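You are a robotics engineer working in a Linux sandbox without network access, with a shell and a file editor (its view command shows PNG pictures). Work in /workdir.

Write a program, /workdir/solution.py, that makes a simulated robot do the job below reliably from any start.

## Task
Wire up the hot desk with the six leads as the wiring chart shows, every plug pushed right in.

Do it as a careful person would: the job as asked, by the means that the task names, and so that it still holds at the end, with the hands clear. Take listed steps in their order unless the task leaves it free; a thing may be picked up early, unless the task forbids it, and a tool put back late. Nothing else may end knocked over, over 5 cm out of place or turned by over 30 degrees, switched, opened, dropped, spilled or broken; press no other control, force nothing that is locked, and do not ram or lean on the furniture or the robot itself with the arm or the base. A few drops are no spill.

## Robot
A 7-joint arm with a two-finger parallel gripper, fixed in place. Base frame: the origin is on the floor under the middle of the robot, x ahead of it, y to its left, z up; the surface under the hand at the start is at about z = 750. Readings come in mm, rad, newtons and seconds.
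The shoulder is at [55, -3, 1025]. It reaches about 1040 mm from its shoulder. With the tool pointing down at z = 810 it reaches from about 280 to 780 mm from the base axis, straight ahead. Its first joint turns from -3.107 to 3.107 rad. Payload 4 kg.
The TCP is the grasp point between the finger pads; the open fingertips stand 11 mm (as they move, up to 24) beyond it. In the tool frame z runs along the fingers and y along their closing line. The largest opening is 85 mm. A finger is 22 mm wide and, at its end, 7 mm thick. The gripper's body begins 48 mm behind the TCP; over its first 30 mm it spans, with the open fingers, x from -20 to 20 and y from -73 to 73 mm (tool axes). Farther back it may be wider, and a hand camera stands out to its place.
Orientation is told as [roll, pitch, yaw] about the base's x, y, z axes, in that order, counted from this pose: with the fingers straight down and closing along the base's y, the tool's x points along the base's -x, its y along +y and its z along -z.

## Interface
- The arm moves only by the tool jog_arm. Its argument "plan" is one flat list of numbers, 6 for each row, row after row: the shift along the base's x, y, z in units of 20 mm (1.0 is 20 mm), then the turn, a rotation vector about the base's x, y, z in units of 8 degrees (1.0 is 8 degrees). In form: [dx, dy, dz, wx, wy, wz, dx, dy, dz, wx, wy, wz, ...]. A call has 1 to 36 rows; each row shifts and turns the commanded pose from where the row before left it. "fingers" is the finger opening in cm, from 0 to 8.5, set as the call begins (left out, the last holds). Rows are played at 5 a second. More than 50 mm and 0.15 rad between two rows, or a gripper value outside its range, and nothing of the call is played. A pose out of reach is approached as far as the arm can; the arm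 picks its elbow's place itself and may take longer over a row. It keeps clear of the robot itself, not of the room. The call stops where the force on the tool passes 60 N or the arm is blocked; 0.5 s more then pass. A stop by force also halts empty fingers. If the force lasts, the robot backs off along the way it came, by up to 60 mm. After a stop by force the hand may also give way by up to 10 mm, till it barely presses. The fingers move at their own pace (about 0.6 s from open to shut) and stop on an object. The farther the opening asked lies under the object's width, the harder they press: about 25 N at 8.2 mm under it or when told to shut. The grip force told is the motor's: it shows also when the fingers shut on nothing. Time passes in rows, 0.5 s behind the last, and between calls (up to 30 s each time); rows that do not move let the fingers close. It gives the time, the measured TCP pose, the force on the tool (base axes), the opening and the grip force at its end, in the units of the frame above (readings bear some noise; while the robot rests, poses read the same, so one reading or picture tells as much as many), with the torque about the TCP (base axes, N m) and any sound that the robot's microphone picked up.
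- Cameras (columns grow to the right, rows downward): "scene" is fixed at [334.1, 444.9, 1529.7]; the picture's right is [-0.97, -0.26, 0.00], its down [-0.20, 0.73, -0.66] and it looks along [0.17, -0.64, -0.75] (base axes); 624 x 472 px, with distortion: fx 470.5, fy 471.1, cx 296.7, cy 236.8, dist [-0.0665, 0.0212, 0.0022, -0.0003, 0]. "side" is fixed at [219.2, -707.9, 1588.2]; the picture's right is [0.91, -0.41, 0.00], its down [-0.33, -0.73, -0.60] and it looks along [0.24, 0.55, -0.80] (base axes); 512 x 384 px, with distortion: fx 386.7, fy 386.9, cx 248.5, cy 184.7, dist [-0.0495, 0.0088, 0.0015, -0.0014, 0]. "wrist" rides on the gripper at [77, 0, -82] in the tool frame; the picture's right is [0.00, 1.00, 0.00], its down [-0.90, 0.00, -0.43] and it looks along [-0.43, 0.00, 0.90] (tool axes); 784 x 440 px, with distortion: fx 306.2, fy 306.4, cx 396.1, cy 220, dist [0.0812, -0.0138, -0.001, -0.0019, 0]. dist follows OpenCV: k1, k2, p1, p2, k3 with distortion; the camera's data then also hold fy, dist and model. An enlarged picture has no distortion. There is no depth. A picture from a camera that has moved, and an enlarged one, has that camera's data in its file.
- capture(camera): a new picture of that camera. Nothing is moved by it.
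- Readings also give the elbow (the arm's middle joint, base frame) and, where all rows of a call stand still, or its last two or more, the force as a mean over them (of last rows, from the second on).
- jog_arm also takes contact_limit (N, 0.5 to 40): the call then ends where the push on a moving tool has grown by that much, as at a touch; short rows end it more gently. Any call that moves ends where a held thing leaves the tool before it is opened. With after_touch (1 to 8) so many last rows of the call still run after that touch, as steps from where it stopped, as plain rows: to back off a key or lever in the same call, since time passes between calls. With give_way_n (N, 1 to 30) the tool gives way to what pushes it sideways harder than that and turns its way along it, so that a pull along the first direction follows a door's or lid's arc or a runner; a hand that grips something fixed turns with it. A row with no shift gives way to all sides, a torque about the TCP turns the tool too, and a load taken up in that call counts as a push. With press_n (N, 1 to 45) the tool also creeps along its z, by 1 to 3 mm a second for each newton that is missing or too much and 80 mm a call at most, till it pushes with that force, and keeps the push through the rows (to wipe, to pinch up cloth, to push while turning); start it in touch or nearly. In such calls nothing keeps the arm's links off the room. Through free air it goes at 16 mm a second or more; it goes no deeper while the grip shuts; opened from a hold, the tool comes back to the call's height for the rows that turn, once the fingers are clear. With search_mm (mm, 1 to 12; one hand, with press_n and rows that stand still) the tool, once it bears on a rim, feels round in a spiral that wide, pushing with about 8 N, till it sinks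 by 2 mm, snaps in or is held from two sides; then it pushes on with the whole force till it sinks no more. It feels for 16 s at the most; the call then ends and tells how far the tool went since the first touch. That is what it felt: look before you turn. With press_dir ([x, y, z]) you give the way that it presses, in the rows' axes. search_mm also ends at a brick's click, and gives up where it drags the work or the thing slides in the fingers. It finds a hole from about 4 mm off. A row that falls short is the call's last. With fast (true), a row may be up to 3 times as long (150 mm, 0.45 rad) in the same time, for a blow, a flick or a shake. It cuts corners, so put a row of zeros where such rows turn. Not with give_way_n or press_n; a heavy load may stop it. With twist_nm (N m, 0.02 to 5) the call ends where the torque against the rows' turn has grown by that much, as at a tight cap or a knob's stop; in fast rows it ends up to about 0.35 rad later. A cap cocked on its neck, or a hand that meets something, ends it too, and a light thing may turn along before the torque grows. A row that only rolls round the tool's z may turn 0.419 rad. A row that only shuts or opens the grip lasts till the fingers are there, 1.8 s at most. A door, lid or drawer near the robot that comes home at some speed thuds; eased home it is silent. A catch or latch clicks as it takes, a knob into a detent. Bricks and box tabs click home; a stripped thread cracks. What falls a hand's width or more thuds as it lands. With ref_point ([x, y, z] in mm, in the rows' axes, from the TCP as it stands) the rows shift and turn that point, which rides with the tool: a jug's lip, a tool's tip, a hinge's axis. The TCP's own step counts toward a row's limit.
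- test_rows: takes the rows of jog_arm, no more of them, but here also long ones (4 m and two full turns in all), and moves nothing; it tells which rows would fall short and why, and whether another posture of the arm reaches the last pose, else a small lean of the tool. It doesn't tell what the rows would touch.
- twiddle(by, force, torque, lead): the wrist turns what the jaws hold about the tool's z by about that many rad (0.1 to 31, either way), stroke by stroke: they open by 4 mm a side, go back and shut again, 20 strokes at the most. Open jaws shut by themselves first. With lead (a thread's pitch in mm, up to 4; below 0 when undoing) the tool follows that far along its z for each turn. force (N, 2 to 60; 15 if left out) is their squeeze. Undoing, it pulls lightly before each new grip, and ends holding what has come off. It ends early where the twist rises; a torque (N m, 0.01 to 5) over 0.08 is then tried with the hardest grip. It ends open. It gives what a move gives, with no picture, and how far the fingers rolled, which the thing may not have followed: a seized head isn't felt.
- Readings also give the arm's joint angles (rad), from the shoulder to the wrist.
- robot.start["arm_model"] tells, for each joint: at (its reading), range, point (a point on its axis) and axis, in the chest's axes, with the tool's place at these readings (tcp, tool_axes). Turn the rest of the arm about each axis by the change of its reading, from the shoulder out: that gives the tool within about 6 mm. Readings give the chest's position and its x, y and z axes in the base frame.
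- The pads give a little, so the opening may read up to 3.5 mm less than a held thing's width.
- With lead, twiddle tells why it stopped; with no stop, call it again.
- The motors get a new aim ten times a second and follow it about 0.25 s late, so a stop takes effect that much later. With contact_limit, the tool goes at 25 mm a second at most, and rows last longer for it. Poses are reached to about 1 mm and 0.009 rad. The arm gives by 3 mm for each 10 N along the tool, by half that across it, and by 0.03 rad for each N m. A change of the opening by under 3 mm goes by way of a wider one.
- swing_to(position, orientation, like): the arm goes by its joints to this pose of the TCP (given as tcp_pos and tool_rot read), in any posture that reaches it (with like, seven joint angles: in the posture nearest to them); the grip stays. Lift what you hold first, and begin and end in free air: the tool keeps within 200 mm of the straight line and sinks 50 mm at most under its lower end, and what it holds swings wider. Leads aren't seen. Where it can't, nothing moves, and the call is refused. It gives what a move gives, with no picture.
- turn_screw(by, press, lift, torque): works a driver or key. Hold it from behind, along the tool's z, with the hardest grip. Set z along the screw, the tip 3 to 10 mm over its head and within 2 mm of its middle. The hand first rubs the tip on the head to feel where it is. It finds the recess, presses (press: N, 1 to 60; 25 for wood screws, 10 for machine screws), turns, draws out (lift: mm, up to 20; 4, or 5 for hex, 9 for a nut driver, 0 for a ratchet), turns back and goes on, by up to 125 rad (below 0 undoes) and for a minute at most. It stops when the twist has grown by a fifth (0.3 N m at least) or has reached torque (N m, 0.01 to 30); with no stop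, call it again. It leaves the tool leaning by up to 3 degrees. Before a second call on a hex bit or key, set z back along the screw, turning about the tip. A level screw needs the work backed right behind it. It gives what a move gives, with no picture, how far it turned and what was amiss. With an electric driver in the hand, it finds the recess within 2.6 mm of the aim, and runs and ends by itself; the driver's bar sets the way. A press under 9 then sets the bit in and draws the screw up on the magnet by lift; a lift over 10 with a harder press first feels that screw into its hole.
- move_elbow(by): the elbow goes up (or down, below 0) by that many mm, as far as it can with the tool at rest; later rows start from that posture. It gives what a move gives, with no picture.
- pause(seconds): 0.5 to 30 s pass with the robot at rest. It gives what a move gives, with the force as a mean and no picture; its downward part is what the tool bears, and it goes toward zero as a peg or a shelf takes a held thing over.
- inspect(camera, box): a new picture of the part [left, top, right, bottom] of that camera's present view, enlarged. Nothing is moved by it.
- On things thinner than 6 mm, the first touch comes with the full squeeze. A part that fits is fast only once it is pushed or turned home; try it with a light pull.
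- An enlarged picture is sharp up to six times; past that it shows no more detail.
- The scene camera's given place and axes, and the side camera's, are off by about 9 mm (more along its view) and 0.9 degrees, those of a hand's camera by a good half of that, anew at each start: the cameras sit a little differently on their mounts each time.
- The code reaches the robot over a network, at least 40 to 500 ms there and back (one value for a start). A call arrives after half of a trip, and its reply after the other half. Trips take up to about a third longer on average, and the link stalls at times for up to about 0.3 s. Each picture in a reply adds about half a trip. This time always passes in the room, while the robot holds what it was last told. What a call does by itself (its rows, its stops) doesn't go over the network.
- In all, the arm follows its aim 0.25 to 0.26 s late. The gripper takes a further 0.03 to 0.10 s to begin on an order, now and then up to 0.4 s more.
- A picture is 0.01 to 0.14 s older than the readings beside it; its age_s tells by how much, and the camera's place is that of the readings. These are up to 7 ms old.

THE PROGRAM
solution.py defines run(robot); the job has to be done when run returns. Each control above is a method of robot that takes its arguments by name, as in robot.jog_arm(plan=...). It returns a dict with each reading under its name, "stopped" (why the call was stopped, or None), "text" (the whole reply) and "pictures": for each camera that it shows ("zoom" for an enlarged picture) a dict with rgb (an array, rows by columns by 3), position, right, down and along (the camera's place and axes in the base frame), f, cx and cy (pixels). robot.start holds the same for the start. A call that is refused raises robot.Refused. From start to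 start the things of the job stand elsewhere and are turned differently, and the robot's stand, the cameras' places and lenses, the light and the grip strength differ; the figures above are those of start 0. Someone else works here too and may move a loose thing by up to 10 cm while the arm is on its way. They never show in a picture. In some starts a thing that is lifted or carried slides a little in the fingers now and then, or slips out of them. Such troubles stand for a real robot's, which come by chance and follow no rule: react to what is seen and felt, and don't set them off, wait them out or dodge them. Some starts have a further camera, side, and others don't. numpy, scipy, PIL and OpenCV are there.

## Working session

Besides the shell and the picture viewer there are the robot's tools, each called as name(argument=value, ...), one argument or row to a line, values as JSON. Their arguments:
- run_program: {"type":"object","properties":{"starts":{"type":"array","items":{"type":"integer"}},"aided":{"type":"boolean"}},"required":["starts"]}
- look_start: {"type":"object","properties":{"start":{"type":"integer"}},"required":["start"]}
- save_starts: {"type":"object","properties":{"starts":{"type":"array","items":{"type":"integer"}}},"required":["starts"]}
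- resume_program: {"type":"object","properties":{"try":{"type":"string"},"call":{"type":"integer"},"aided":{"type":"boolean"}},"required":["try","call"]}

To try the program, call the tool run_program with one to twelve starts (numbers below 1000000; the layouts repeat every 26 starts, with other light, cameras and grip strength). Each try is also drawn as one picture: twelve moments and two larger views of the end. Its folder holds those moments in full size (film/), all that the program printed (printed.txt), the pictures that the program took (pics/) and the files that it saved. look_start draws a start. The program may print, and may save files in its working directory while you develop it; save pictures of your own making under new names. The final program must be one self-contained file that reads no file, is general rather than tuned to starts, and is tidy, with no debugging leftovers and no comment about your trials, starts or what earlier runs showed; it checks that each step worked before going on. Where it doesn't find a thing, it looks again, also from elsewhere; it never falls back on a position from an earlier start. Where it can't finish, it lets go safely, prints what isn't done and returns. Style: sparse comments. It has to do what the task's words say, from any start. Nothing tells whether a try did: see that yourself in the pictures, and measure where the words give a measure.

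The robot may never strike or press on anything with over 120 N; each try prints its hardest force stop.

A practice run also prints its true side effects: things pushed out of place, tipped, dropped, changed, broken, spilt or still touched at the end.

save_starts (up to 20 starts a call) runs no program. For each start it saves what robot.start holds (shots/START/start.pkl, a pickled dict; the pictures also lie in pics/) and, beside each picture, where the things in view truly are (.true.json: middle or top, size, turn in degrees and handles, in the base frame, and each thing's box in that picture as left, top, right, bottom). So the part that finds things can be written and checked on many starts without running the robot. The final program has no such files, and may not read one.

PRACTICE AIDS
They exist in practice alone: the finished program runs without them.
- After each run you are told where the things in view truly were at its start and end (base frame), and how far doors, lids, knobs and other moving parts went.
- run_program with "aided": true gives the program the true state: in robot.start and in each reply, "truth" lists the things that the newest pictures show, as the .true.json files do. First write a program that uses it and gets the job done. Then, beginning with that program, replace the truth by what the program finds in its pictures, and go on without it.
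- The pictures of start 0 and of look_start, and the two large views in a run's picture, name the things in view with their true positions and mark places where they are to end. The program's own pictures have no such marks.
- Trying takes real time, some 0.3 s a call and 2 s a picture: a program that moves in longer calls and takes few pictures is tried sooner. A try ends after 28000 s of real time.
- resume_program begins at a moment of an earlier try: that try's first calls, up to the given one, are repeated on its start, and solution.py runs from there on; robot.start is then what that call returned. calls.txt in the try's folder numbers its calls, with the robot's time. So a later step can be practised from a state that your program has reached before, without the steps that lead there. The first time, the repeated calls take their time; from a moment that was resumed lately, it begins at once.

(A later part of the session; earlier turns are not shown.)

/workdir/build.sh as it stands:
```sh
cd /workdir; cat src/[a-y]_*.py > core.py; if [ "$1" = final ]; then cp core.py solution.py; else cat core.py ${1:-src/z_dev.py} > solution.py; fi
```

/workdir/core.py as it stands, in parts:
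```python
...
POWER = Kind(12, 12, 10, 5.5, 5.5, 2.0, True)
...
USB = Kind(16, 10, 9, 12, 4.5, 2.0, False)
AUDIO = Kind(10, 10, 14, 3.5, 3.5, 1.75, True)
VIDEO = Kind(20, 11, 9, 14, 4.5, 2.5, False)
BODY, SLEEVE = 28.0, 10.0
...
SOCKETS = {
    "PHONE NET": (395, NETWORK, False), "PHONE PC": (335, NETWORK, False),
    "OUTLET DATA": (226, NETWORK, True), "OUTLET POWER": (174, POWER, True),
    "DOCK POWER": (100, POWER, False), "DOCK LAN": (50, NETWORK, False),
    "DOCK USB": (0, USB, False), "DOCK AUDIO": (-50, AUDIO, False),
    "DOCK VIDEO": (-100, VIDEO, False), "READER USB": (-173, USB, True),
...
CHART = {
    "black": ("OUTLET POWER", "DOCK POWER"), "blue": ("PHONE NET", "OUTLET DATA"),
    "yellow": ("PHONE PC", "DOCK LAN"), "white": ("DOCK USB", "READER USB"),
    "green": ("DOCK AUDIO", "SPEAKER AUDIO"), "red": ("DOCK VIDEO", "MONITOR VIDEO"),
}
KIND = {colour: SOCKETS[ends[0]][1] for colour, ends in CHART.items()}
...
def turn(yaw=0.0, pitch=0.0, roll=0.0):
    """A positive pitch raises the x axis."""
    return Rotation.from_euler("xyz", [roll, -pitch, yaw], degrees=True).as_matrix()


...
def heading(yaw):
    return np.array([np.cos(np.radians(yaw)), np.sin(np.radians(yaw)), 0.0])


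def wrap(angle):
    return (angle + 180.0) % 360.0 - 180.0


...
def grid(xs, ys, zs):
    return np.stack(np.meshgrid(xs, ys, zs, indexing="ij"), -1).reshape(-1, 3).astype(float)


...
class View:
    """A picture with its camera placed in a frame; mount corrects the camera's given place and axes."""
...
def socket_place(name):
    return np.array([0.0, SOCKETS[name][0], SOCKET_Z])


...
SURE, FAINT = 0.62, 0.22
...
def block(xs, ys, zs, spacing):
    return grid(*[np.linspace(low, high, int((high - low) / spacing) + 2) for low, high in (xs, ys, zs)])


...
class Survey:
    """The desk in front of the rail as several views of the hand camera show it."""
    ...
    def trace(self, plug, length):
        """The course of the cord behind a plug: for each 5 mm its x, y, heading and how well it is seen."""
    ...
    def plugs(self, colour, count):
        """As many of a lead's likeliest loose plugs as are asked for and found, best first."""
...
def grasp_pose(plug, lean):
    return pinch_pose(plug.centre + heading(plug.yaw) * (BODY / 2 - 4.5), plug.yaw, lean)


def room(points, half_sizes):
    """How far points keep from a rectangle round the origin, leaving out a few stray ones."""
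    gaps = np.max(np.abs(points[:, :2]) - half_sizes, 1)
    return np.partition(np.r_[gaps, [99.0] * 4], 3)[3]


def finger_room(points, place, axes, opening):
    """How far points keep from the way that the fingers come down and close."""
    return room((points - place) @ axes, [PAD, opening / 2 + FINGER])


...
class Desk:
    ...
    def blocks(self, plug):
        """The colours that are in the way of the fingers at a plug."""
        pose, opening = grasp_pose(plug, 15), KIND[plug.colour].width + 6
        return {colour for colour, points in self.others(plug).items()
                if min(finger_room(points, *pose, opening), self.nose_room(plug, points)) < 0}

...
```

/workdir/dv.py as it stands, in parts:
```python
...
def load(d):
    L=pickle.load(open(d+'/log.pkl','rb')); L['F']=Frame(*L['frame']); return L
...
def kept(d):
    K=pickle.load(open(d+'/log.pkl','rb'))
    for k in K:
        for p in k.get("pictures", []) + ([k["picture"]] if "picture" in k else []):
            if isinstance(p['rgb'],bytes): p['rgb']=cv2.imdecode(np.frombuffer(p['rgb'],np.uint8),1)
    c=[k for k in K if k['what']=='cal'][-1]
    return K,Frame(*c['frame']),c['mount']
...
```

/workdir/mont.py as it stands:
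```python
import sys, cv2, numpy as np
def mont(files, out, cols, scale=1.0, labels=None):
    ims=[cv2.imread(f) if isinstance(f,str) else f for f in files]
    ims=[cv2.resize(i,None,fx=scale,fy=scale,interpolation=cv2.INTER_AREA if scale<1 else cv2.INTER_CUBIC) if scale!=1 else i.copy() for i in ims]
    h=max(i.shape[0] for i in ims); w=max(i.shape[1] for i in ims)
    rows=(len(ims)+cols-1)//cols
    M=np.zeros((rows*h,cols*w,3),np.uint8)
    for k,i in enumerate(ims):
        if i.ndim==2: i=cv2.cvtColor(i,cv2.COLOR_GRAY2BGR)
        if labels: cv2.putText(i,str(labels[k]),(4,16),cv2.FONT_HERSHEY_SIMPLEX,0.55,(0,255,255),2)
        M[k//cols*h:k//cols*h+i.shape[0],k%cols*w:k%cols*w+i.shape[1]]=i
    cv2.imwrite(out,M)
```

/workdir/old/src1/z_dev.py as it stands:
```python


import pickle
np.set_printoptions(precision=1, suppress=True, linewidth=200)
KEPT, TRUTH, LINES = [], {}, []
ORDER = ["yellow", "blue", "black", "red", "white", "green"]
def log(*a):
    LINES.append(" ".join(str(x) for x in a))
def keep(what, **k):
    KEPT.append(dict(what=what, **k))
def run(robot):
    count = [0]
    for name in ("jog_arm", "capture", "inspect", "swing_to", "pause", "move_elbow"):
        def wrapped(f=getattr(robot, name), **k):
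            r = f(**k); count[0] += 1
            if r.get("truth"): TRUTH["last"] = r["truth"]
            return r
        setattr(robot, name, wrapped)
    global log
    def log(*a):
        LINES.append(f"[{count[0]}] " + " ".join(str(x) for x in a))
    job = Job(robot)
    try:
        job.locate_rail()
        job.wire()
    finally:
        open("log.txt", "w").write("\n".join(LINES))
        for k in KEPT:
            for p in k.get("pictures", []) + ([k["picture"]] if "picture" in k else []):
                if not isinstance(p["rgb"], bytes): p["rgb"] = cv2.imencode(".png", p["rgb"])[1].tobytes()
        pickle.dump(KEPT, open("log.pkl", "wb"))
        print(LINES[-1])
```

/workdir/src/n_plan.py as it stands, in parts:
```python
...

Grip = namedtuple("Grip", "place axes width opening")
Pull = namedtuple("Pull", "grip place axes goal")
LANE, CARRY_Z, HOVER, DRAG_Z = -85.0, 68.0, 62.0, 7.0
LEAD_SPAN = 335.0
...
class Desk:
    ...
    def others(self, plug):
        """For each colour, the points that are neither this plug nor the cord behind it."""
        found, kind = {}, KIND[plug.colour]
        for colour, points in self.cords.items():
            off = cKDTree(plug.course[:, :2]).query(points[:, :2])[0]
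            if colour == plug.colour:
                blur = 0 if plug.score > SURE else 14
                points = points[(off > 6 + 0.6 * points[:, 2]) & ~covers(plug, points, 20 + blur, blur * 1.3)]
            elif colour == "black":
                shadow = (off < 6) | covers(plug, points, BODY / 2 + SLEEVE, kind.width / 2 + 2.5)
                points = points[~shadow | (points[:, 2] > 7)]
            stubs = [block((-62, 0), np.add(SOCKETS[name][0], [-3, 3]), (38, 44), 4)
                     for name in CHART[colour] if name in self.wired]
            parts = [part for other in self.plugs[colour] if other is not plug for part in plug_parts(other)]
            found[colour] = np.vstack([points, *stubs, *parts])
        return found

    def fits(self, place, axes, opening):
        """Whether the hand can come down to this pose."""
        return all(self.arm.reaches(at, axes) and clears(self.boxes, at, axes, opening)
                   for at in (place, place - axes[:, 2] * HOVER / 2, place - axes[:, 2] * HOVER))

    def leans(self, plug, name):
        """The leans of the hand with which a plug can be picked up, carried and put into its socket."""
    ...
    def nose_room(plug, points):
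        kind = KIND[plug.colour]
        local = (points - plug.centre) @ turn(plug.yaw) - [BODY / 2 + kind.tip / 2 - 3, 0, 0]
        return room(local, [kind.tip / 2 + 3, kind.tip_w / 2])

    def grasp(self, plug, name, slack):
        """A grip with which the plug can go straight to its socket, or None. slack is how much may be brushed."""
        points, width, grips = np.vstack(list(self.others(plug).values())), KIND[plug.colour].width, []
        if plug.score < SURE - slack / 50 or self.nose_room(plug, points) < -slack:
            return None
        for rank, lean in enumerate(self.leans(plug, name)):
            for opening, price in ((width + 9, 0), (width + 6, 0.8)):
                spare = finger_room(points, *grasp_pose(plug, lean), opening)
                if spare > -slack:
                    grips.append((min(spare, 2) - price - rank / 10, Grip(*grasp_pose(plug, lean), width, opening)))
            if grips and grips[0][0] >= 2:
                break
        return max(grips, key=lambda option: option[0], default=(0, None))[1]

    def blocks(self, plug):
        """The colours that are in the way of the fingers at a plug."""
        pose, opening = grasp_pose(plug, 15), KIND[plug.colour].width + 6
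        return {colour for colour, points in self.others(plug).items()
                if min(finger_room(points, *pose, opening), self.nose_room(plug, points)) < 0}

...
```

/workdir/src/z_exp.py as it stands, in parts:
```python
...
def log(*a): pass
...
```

```bash
cd /workdir && cat > data.py <<'E'
import re,sys,glob,ast,pickle
import numpy as np
f=lambda s:[float(v) for v in re.findall(r'-?\d+\.?\d*(?:e-?\d+)?',s.replace('float64',''))]
CH={"black": ("OUTLET POWER", "DOCK POWER"), "blue": ("PHONE NET", "OUTLET DATA"),"yellow": ("PHONE PC", "DOCK LAN"), "white": ("DOCK USB", "READER USB"),"green": ("DOCK AUDIO", "SPEAKER AUDIO"), "red": ("DOCK VIDEO", "MONITOR VIDEO")}
def events(d):
    L=open(d+'/log.txt').read().split('\n'); blocks=[]
    for l in L:
        if '] survey ' in l:
            blocks.append(dict(n=int(l.split()[2]),s={c:ast.literal_eval(v) for c,v in re.findall(r'(\w+):(\[[^\]]*\])',l)},lines=[]))
        elif blocks: blocks[-1]['lines'].append(l)
    seated={}; out=[]
    for b,nx in zip(blocks,blocks[1:]):
        t='\n'.join(b['lines'])
        m=re.search(r'PLUG (\w+) (\[.*?\]) (-?\d+) ([A-Z]+ [A-Z]+)',t)
        if m and 'SETBACK' not in t:
            c=m.group(1); p=f(m.group(2))+[float(m.group(3))]; P=b['s'][c]
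            if len(P)==2 and len(nx['s'].get(c,[]))==1:
                o=max(P,key=lambda q:abs(q[0]-p[0])+abs(q[1]-p[1]))
                out.append(dict(d=d,n=b['n'],kind='carry',c=c,p=p,o=o[:3],name=m.group(4),got=nx['s'][c][0][:3]))
            seated[c]=m.group(4)
        m=re.search(r'PULL (\w+) (\[.*?\]) (-?\d+) (.*)',t)
        if m and 'dragged' in t:
            c=m.group(1); p=f(m.group(2))+[float(m.group(3))]; P=b['s'][c]; r=m.group(4)
            move=f(re.search(r"'move': array\((.*?)\)",r).group(1)); back=f(re.search(r"'back': (\S+),",r).group(1))[0]
            goal=f(re.search(r"'goal': array\((.*?)\)",r).group(1))+f(re.search(r"'yaw': (\S+),",r).group(1))
            miss=f(t.split('dragged')[1])[:2]
            if np.hypot(*miss)>8 or len(nx['s'].get(c,[]))!=len(P): continue
            o=max(P,key=lambda q:abs(q[0]-p[0])+abs(q[1]-p[1]))[:3] if len(P)==2 else None
            got=min(nx['s'][c],key=lambda q:abs(q[0]-goal[0])+abs(q[1]-goal[1]))[:3]
            if o is None and c not in seated: continue
            out.append(dict(d=d,n=b['n'],kind='drag2' if o is None else 'drag1',c=c,p=p,o=o,name=seated.get(c),move=move,back=back,goal=goal,got=got))
    return out
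if __name__=='__main__':
    E=sum([events(d) for d in sorted(sum([glob.glob(g) for g in sys.argv[1:]],[]))],[])
    pickle.dump(E,open('ev.pkl','wb'))
    import collections; print(collections.Counter(e['kind'] for e in E))
E
python data.py 'runs/01[67]_start*'
python - <<'E'
from dv import *
K,F,m=kept('runs/017_start11')
S=[k for k in K if k['what']=='survey']
V=[View(p,F,m) for p in S[0]['pictures']]
sv=Survey(V)
for c in ('red','black','blue','green','yellow'):
    P=sv.plugs(c,2); p=P[0]; T=sv.trace(p,500)
    loc=(np.c_[T[:,:2],np.zeros(len(T))]-p.centre)@turn(p.yaw)
    o=(P[1].centre-p.centre)@turn(p.yaw)
    k=np.argmin(np.linalg.norm(T[:,:2]-P[1].centre[:2],axis=1))
    print(c,o,'len centre-centre',17+5*(k+1), np.round(np.abs(T[:k:4,2]-p.yaw)).astype(int).tolist(), loc[:k,0].min().round())
E
```

```text
red [-4.2 63.9  0. ] len centre-centre 462 [0, 3, 0, 3, 6, 0, 6, 3, 6, 27, 66, 96, 135, 168, 177, 180, 183, 180, 180, 180, 180, 180] -215.0
black [-0.2 63.7  0. ] len centre-centre 467 [3, 0, 0, 0, 3, 0, 0, 0, 9, 27, 63, 99, 135, 168, 180, 180, 183, 180, 180, 180, 180, 180, 180] -215.0Traceback (most recent call last):
  File "/workdir/data.py", line 34, in <module>
    E=sum([events(d) for d in sorted(sum([glob.glob(g) for g in sys.argv[1:]],[]))],[])
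           ~~~~~~^^^
  File "/workdir/data.py", line 25, in events
    goal=f(re.search(r"'goal': array\((.*?)\)",r).group(1))+f(re.search(r"'yaw': (\S+),",r).group(1))
                                                              ^^^^^^^^^^^^^^^^^^^^^^^^^^^^^^^^^^^
AttributeError: 'NoneType' object has no attribute 'group'
Traceback (most recent call last):
  File "<stdin>", line 11, in <module>
ValueError: zero-size array to reduction operation minimum which has no identity
```

```bash
cd /workdir && sed -i "s/goal=f(re.search(r\"'goal': array\\\\((.\*?)\\\\)\",r).group(1))+f(re.search(r\"'yaw': (\\\\S+),\",r).group(1))/goal=f(re.search(r\"'goal': array\\\\((.*?)\\\\)\",r).group(1))+f((re.search(r\"'yaw': ([^,}]+)\",r) or [0,'0'])[1])/" data.py && python data.py 'runs/01[67]_start*'
cat > rod.py <<'E'
import numpy as np, pickle, sys
from core import *
LEG, BEND = 183.0, 32.0
# links from one plug's centre to the other's
LINKS = np.r_[24, [159/6]*6, [np.pi*BEND/5]*5, [159/6]*6, 24]
ARC = np.r_[0, np.cumsum(LINKS)]
MID = (ARC[1:]+ARC[:-1])/2
REST = np.clip((MID-LEG)/BEND,0,np.pi)
N=len(LINKS)
D=np.diff(np.eye(N),axis=0)
FLEX=np.diff(np.clip(MID,24,ARC[-1]-24))
K=np.zeros((N+2,N+2)); K[2:,2:]=D.T@(D/FLEX[:,None])
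LOW=np.tril(np.ones((N+1,N)),-1)
def nodes(q):
    return (q[:,:1]+1j*q[:,1:2])+(LINKS*np.exp(1j*q[:,2:]))@LOW.T
def relax(q,sign,fr,pins,stiff,iters=6,eps=1.0):
    """pins: (node, link, place, angle)"""
    start=nodes(q); rest=np.r_[0,0,sign*REST]; q=q.copy()
    for it in range(iters):
        p=nodes(q); slip=np.abs(p-start)
        w=fr/np.maximum(slip,eps if it else 15); target=start.copy()
        H=np.broadcast_to(K*stiff,(len(q),N+2,N+2)).copy(); g=(q-rest)@K*stiff
        for node,link,place,angle in pins:
            w[:,node]=2e3; target[:,node]=place
            H[:,link+2,link+2]+=1e6; g[:,link+2]+=1e6*(q[:,link+2]-angle)
        J=np.concatenate([np.ones((len(q),N+1,1)),1j*np.ones((len(q),N+1,1)),LOW*(1j*LINKS*np.exp(1j*q[:,2:]))[:,None]],2)
        Jw=(J.conj()*w[...,None]).transpose(0,2,1)
        H+=(Jw@J).real+np.diag(np.r_[1e-3,1e-3,[30.]*N]); g+=(Jw@(p-target)[...,None]).real[...,0]
        dq=np.linalg.solve(H,g[...,None])[...,0]
        q-=dq*np.minimum(1,0.5/np.abs(dq[:,2:]).max(1,keepdims=True).clip(1e-9))
    return q
SHARE=np.r_[0,LINKS]/2+np.r_[LINKS,0]/2
def friction(plugw,raised=(),lift=170):
    f=SHARE.copy(); f[[0,-1]]+=plugw*0.85; f[[1,-2]]+=plugw*0.15
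    for s,L in raised:
        d=np.abs(ARC-s); up=d<L
        lost=SHARE[up].sum(); f[up]=0.01
        if (~up).any(): f[np.argmin(np.where(up,1e9,d))]+=lost*0.33
    return f
def shape(a,b,stiff):
    """a,b = x,y,yaw of the two plugs; returns q, sign"""
    A,B=complex(*a[:2]),complex(*b[:2]); ya,yb=np.radians(a[2]),np.radians(b[2])
    mean=np.exp(1j*ya)+np.exp(1j*yb)+0.5
    sign=1 if ((B-A)/mean).imag<0 else -1
    q=np.r_[a[0],a[1],ya+np.pi+sign*REST][None]
    B0=nodes(q)[0,-1]; y0=q[0,-1]; y1=y0+np.radians(wrap(b[2]-np.degrees(y0)))
    for t in np.linspace(0.2,1,5):
        q=relax(q,sign,SHARE*0.01,[(0,0,A,ya+np.pi),(N,N-1,B0+t*(B-B0),y0+t*(y1-y0))],stiff,4)
    return q,sign
def end(q,last):
    p=nodes(q)[0]
    return np.array([p[-1].real,p[-1].imag,wrap(np.degrees(q[0,-1]))] if last else [p[0].real,p[0].imag,wrap(np.degrees(q[0,2])+180)])
def predict(e,stiff,plugw,lift=170,iters=6,eps=1.0,step=25):
    if e['kind']=='carry':
        q,sign=shape(e['p'],e['o'],stiff); ys=SOCKETS[e['name']][0]; x,y,yaw=e['p']
        way=[(x,y,yaw),(x,y,yaw),(-78,y,yaw),(-78,ys,0),(-14,ys,0)]
        fr=friction(plugw,[(0,lift*1.15)]); a0=q[0,2]-np.radians(yaw)
        for u,v in zip(way,way[1:]):
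            u,v=np.array(u,float),np.array(v,float)
            for t in np.linspace(0,1,2+int(np.linalg.norm(v-u)/step))[1:]:
                w=u+t*(v-u); q=relax(q,sign,fr,[(0,0,complex(*w[:2]),a0+np.radians(w[2]))],stiff,iters,eps)
        return end(q,True)
    tied=e['kind']=='drag2'
    o=(-14,SOCKETS[e['name']][0],0) if tied else e['o']
    q,sign=shape(e['p'],o,stiff); P=nodes(q)[0]
    node=int(np.argmin(np.abs(ARC-e['back']))); link=0 if e['back']<20 else node
    ties=[(N,N-1,P[-1],q[0,-1])] if tied else []
    up=[(ARC[-1],lift)] if tied else []
    held=friction(plugw,up+[(ARC[node],70)]); free=friction(plugw,up)
    mv=e['move']; a0=q[0,link+2]
    spot=np.interp(e['back'],ARC,P)
    for t in np.linspace(0,1,2+int(np.linalg.norm(mv)/step))[1:]:
        q=relax(q,sign,held,ties+[(node,link,spot+t*complex(*mv[:2])+(P[node]-spot)*np.exp(1j*np.radians(t*mv[2])),a0+np.radians(t*mv[2]))],stiff,iters,eps)
    for _ in range(3): q=relax(q,sign,free,ties,stiff,iters,eps)
    return end(q,False)
if __name__=='__main__':
    E=pickle.load(open('ev.pkl','rb'))
    for k in ('drag1','drag2'): print(k,'old',np.percentile([np.hypot(*(np.array(e['goal'][:2])-e['got'][:2])) for e in E if e['kind']==k],[50,80]).round())
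    for stiff in (3e5,1e6,3e6,1e7):
        for plugw in (30,100,300):
            err={k:[] for k in ('carry','drag1','drag2')}
            for e in E:
                r=predict(e,stiff,plugw); err[e['kind']].append((np.hypot(*(r[:2]-e['got'][:2])),abs(wrap(r[2]-e['got'][2]))))
            print(stiff,plugw,{k:np.percentile(v,[50,80],axis=0).T.round().astype(int).tolist() for k,v in err.items()},flush=True)
E
bash build.sh; time OMP_NUM_THREADS=1 python rod.py
```

```text
Counter({'carry': 85, 'drag2': 28, 'drag1': 26})
drag1 old [ 4. 11.]
drag2 old [21. 58.]
300000.0 30 {'carry': [[36, 88], [21, 37]], 'drag1': [[7, 18], [12, 18]], 'drag2': [[24, 56], [14, 21]]}
300000.0 100 {'carry': [[26, 86], [21, 44]], 'drag1': [[5, 15], [9, 17]], 'drag2': [[21, 51], [13, 30]]}
300000.0 300 {'carry': [[24, 86], [23, 48]], 'drag1': [[3, 11], [6, 10]], 'drag2': [[22, 56], [19, 36]]}
1000000.0 30 {'carry': [[35, 68], [9, 23]], 'drag1': [[6, 14], [6, 11]], 'drag2': [[24, 56], [10, 30]]}
1000000.0 100 {'carry': [[30, 66], [11, 22]], 'drag1': [[5, 9], [6, 12]], 'drag2': [[18, 55], [9, 24]]}
1000000.0 300 {'carry': [[23, 88], [12, 24]], 'drag1': [[4, 11], [8, 18]], 'drag2': [[19, 53], [16, 26]]}
3000000.0 30 {'carry': [[39, 81], [9, 18]], 'drag1': [[7, 18], [7, 10]], 'drag2': [[31, 51], [16, 28]]}
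3000000.0 100 {'carry': [[29, 66], [6, 18]], 'drag1': [[3, 10], [5, 8]], 'drag2': [[23, 50], [15, 33]]}
3000000.0 300 {'carry': [[23, 58], [8, 21]], 'drag1': [[3, 5], [4, 7]], 'drag2': [[17, 53], [13, 33]]}
10000000.0 30 {'carry': [[119, 188], [20, 35]], 'drag1': [[4, 13], [4, 7]], 'drag2': [[103, 159], [23, 36]]}
10000000.0 100 {'carry': [[86, 147], [12, 23]], 'drag1': [[3, 9], [3, 7]], 'drag2': [[53, 104], [15, 24]]}
10000000.0 300 {'carry': [[48, 93], [8, 20]], 'drag1': [[3, 6], [3, 7]], 'drag2': [[29, 58], [16, 29]]}
real	0m57.797s
user	0m56.988s
sys	0m0.142s
```

```bash
cd /workdir && cat > r2.py <<'E'
from rod import *
E=pickle.load(open('ev.pkl','rb'))
for stiff,plugw,lift in [(3e6,200,170),(3e6,300,170),(3e6,500,170),(5e6,500,170),(2e6,250,170),(3e6,300,120),(3e6,300,210),(1e7,1000,170)]:
    err={k:[] for k in ('carry','drag1','drag2')}
    for e in E:
        r=predict(e,stiff,plugw,lift,iters=12,eps=0.3); err[e['kind']].append((np.hypot(*(r[:2]-e['got'][:2])),abs(wrap(r[2]-e['got'][2]))))
    print(stiff,plugw,lift,{k:np.percentile(v,[50,80],axis=0).T.round().astype(int).tolist() for k,v in err.items()},flush=True)
for e in E:
    if e['kind']!='drag1':
        r=predict(e,3e6,300,iters=12,eps=0.3)
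        if e['kind']=='drag2' or np.hypot(*(r[:2]-e['got'][:2]))>45: print(e['d'][5:],e['n'],e['kind'],e['c'],np.round(e['p']).astype(int),e['o'] or e['move'],e.get('back',''),SOCKETS[e['name']][0],'got',e['got'],'pred',r.round().astype(int))
E
OMP_NUM_THREADS=1 python r2.py | tr -d ','
```

```text
3000000.0 200 170 {'carry': [[22 55] [8 19]] 'drag1': [[2 6] [4 7]] 'drag2': [[19 52] [12 33]]}
3000000.0 300 170 {'carry': [[23 57] [8 20]] 'drag1': [[2 6] [4 6]] 'drag2': [[17 54] [11 31]]}
3000000.0 500 170 {'carry': [[21 66] [9 20]] 'drag1': [[2 5] [4 8]] 'drag2': [[19 56] [10 28]]}
5000000.0 500 170 {'carry': [[20 55] [10 20]] 'drag1': [[2 4] [2 6]] 'drag2': [[18 55] [14 34]]}
2000000.0 250 170 {'carry': [[22 60] [8 21]] 'drag1': [[3 6] [5 9]] 'drag2': [[17 54] [7 26]]}
3000000.0 300 120 {'carry': [[21 56] [8 20]] 'drag1': [[2 6] [4 6]] 'drag2': [[17 54] [11 30]]}
3000000.0 300 210 {'carry': [[21 55] [8 20]] 'drag1': [[2 6] [4 6]] 'drag2': [[17 54] [12 31]]}
10000000.0 1000 170 {'carry': [[19 52] [11 21]] 'drag1': [[2 5] [5 11]] 'drag2': [[19 57] [16 36]]}
016_start0 3 drag2 black [-98 255  32] [0.0 20.0 -31.5] 0.0 100 got (-95 278 37) pred [-96 278  39]
016_start0 5 carry yellow [-86 315 -28] (-55 371 -27)  50 got (-48 283 25) pred [-63 356  57]
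016_start0 8 drag2 yellow [-58 282  30] [-20.0 10.0 -30.0] 0.0 50 got (-76 290 43) pred [-77 292  47]
016_start0 14 carry white [-136 -252   -4] (-139 -315 -5)  0 got (-110 -362 -54) pred [-130 -312  -72]
016_start0 17 drag2 yellow [-69 294  37] [-50.0 10.0 -37.0] 0.0 50 got (-93 289 43) pred [-119  304   59]
016_start2 0 carry blue [-101  151    0] (-104 86 -3)  395 got (-112 141 -61) pred [-106   91  -65]
016_start2 22 drag2 green [-145 -332  -90] [0.0 -20.0 90.0] 0.0 -50 got (-138 -350 -41) pred [-144 -351  -75]
016_start7 2 carry blue [-155  130   33] (-132 66 31)  395 got (-22 76 -50) pred [-86  82 -64]
016_start7 7 carry red [-219   43  -84] (-128 87 -83)  -350 got (-126 -45 28) pred [-30 -69  45]
016_start7 8 drag2 blue [-43 146 -27] [-30.0 130.0 0.0] 136.0 395 got (-155 220 -57) pred [-97 251 -54]
016_start7 9 drag2 blue [-155  220  -57] [-60.0 30.0 57.0] 37.0 395 got (-177 223 -60) pred [-199  251  -72]
016_start7 11 drag2 red [-127  -45   27] [50.0 -60.0 -27.0] 57.0 -350 got (-111 -74 38) pred [ -73 -110   45]
016_start7 13 drag2 white [-39 -24  27] [-50.0 30.0 -27.0] 37.0 -173 got (-83 4 21) pred [-82  -5  32]
016_start7 15 drag2 red [-195  -94   67] [-40.0 -120.0 0.0] 52.0 -350 got (-228 -216 57) pred [-242 -212   87]
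016_start7 17 carry yellow [-60 353  -8] (-49 416 -8)  50 got (-81 301 41) pred [-74 367  62]
017_start1 4 drag2 black [-133  258   44] [-10.0 -30.0 -44.0] 37.0 100 got (-128 224 41) pred [-123  227   41]
017_start1 5 drag2 black [-129  225   42] [30.0 -40.0 -41.5] 0.0 100 got (-93 194 21) pred [-94 195  28]
017_start1 8 carry yellow [-163  312   -8] (-158 394 -11)  50 got (-98 297 50) pred [-138  373   77]
017_start1 12 carry white [ -77 -319   10] (-63 -381 8)  0 got (-147 -304 -60) pred [ -87 -321  -66]
017_start1 17 drag2 red [-222  -90   77] [-20.0 -50.0 -77.0] 37.0 -350 got (-167 -145 27) pred [-211 -164   79]
017_start1 18 drag2 red [-168 -146   27] [-50.0 -50.0 -27.0] 37.0 -350 got (-94 -194 -8) pred [-214 -191   78]
017_start10 5 carry yellow [-148  401  -13] (-109 446 -20)  50 got (-122 232 35) pred [-105  374   70]
017_start10 6 drag2 yellow [-122  233   36] [-20.0 -20.0 -35.5] 7.0 50 got (-151 225 45) pred [-137  220   51]
017_start11 8 carry yellow [-140  320   -3] (-135 383 -3)  50 got (-87 280 41) pred [-123  369   72]
017_start12 2 carry blue [-117  128   -8] (-126 64 -10)  395 got (-31 144 -34) pred [-128   79  -73]
017_start12 5 carry yellow [-129  442   46] (-172 458 38)  50 got (-201 339 83) pred [-169  372   85]
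017_start12 13 drag2 white [ -97 -323  -63] [10.0 20.0 30.0] 37.0 0 got (-76 -290 -40) pred [ -74 -291  -56]
017_start12 15 drag2 blue [-29 144 -34] [-60.0 -20.0 34.0] 37.0 395 got (-103 116 -53) pred [-82 143 -50]
017_start12 16 drag2 blue [-103  116  -53] [-20.0 30.0 30.0] 37.0 395 got (-119 151 -53) pred [-112  159  -54]
017_start13 2 carry yellow [-73 386 -33] (-35 438 -31)  50 got (-112 227 38) pred [-68 368  61]
017_start13 9 drag2 red [ -73 -137   43] [-70.0 20.0 -43.0] 37.0 -350 got (-156 -98 65) pred [-132 -139   56]
017_start14 12 carry yellow [-211  273   -3] (-194 345 3)  50 got (-152 317 68) pred [-161  362   80]
017_start14 14 carry blue [-104  253   42] (-42 51 -8)  395 got (-35 38 -34) pred [-61  83 -58]
017_start14 15 drag2 blue [-36  39 -34] [-20.0 30.0 0.0] 139.0 395 got (-84 64 -68) pred [-58  67 -62]
017_start3 2 carry black [-160  236  -20] (-147 260 -27)  100 got (-131 274 45) pred [-78 257  28]
017_start3 4 carry yellow [-59 308 -12] (-46 371 -11)  50 got (-49 278 24) pred [-59 355  56]
017_start3 11 drag2 white [ -41 -295  -43] [-40.0 -20.0 43.0] 37.0 0 got (-82 -307 -45) pred [ -71 -292  -56]
017_start4 2 carry blue [-124  107  -23] (-150 48 -24)  395 got (-69 164 -33) pred [-152   76  -80]
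017_start4 4 drag2 blue [-203  206  -67] [90.0 60.0 67.0] 14.0 395 got (-102 280 0) pred [-99 268 -31]
017_start4 6 carry yellow [-168  277   24] (-221 355 35)  50 got (-163 425 103) pred [-219  349   93]
017_start4 15 carry red [-122 -185  -20] (-86 -164 -33)  -350 got (-28 -187 1) pred [ -67 -163   32]
017_start4 16 drag2 red [ -28 -188    2] [-50.0 -30.0 0.0] 37.0 -350 got (-26 -188 11) pred [ -75 -212   23]
017_start4 17 drag2 red [ -26 -188   12] [-60.0 -20.0 -11.5] 37.0 -350 got (-24 -182 14) pred [ -81 -208   26]
017_start4 18 drag2 red [ -25 -182   14] [-80.0 -70.0 0.0] 37.0 -350 got (-25 -279 -38) pred [-100 -242   29]
017_start5 3 carry blue [-73  68  10] (-42 31 18)  395 got (-153 141 -48) pred [-68  79 -61]
017_start5 4 drag2 blue [-153  142  -48] [-30.0 -50.0 30.0] 46.0 395 got (-163 162 -55) pred [-176   99  -81]
017_start5 5 drag2 blue [-164  163  -56] [0.0 50.0 55.5] 41.0 395 got (-135 217 -48) pred [-142  226  -53]
017_start6 4 drag2 black [-154  265   53] [-10.0 -30.0 -53.0] 37.0 100 got (-148 224 45) pred [-142  233   49]
017_start6 6 carry yellow [-130  308    0] (-130 372 0)  50 got (-54 294 31) pred [-122  364   71]
017_start8 7 carry yellow [-200  324   23] (-223 383 24)  50 got (-188 305 81) pred [-209  361   93]
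017_start8 10 carry blue [-188  -49    0] (-160 -107 4)  395 got (-160 138 -68) pred [-141   69  -79]
017_start8 14 carry white [-154 -216   -7] (-178 -260 5)  0 got (-177 -260 5) pred [-143 -289  -71]
017_start8 15 drag2 white [-178 -261    6] [-50.0 20.0 -5.5] 37.0 0 got (-233 -263 -54) pred [-232 -254  -91]
```

```bash
cd /workdir && cp -r src old/src_017 && python - <<'E'
import re
s=open('src/n_plan.py').read()
def rep(a,b):
    global s
    assert s.count(a)==1,(s.count(a),a)
    s=s.replace(a,b)
rep('''Grip = namedtuple("Grip", "place axes width opening")''','''# with aside, shut fingers come down that far off and ease raised cords away before they open
Grip = namedtuple("Grip", "place axes width opening aside", defaults=[None])''')
rep('''LANE, CARRY_Z, HOVER, DRAG_Z = -85.0, 68.0, 62.0, 7.0''','''LANE, CARRY_Z, HOVER, DRAG_Z, RAISED_Z = -85.0, 68.0, 62.0, 6.0, 18.0''')
rep('''            stubs = [block((-62, 0), np.add(SOCKETS[name][0], [-3, 3]), (38, 44), 4)
                     for name in CHART[colour] if name in self.wired]
''','''            stubs = [socket_place(name) + block((-length, 0), (-half, half), (-4, 2), 4)
                     for name in CHART[colour] if name in self.wired
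                     for length, half in ((62, 3), (BODY, KIND[colour].width / 2))]
''')
a=s.index("    def grasp(self"); b=s.index("    def blocks(")
s=s[:a]+'''    def way_in(self, plug, raised, place, axes):
        """The least shift of a plug that takes it and the shut fingers out from under raised cords, or None."""
        kind = KIND[plug.colour]
        near = raised[np.linalg.norm(raised[:, :2] - plug.centre[:2], axis=1) < 110]
        for aside in sorted(grid(np.arange(-32, 17, 4), np.arange(-28, 29, 4), [0]), key=np.linalg.norm):
            local = (near - plug.centre - aside) @ turn(plug.yaw) - [kind.tip / 2, 0, 0]
            nose = plug.centre + aside + heading(plug.yaw) * (BODY / 2 + kind.tip)
            if (room(local, [BODY / 2 + kind.tip / 2, kind.width / 2]) > 1 and (aside[0] <= 0 or nose[0] < -12)
                    and finger_room(near, place + aside, axes, 2) > 2 and self.fits(place + aside, axes, kind.width)):
                return aside
        return None

    def grasp(self, plug, name, slack):
        """A grip with which the plug can go straight to its socket, or None. slack is how much may be brushed."""
        points, width, grips = np.vstack(list(self.others(plug).values())), KIND[plug.colour].width, []
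        low, raised = points[points[:, 2] < RAISED_Z], points[points[:, 2] >= RAISED_Z]
        if plug.score < SURE - slack / 50 or self.nose_room(plug, low) < -slack:
            return None
        for rank, lean in enumerate(self.leans(plug, name)):
            pose = grasp_pose(plug, lean)
            for opening, price in ((width + 9, 0), (width + 6, 0.8)):
                spare = min(finger_room(low, *pose, opening), 2)
                overhead = min(finger_room(raised, *pose, opening), self.nose_room(plug, raised) + 1, 2)
                if spare <= -slack:
                    continue
                aside = None if overhead > 1 else self.way_in(plug, raised, *pose)
                if aside is not None:
                    price += 1.5 + np.linalg.norm(aside) / 15
                elif overhead > -slack:
                    price += 2 - overhead
                else:
                    continue
                grips.append((spare - price - rank / 10, Grip(*pose, width, opening, aside)))
            if grips and grips[0][0] >= 2:
                break
        return max(grips, key=lambda option: option[0], default=(0, None))[1]

'''+s[b:]
open('src/n_plan.py','w').write(s)
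E
bash build.sh; cat t15.py
```

```text
import sys
from dv import *
from t12 import draw,px
core.log=lambda *a:None
class R: start=pickle.load(open('shots/0/start.pkl','rb'))
def desk_of(K,F,m,k):
    arm=Arm(R); arm.frame=F
    c=[q for q in K if q['what']=='cal'][-1]
    if 'start' in c:
        class R2: start=c['start']
        arm=Arm(R2); arm.frame=F
    views=[View(p,F,m) for p in k['pictures']]
    return views,Desk(Survey(views),arm,k['wired'])
if __name__=='__main__':
  d=sys.argv[1]; sel=eval(sys.argv[2]) if len(sys.argv)>2 else None
  K,F,m=kept(d); ims=[];lab=[]
  for n,k in enumerate(k for k in K if k['what']=='survey'):
    if sel is not None and n not in sel: continue
    t0=time.time(); views,D=desk_of(K,F,m,k); t1=time.time()
    order=D.order(); t2=time.time()
    print(n,order,np.round([t1-t0,t2-t1],1))
    im=draw(views,sum(D.plugs.values(),[]),[],D.cords)
    for c in order:
        names=D.empty(c)
        for p in D.plugs[c]:
            name=min(names,key=lambda s:abs(SOCKETS[s][0]-p.centre[1]))
            g=D.grasp(p,name,0)
            if g is None:
                t0=time.time(); q=D.pull(p,name,0,[])
                print('   ',c,p.centre[:2],round(p.yaw),round(p.score,2),D.blocks(p),list(D.leans(p,name))[:2],q and DBG['pull'],round(time.time()-t0,1))
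                if q:
                    a=q.grip.place+q.grip.axes[:,2]*23; b=q.place+q.axes[:,2]*23
                    cv2.arrowedLine(im,px(a),px(b),(255,255,255),1,cv2.LINE_AA,2)
                    cv2.line(im,px(q.goal-heading(DBG['pull']['yaw'])[:2]*14),px(q.goal+heading(DBG['pull']['yaw'])[:2]*24),(0,140,255),3,cv2.LINE_AA,2)
    ims.append(im); lab.append(str(n))
  mont(ims,'v/seq.png',2,1.0,lab)
```

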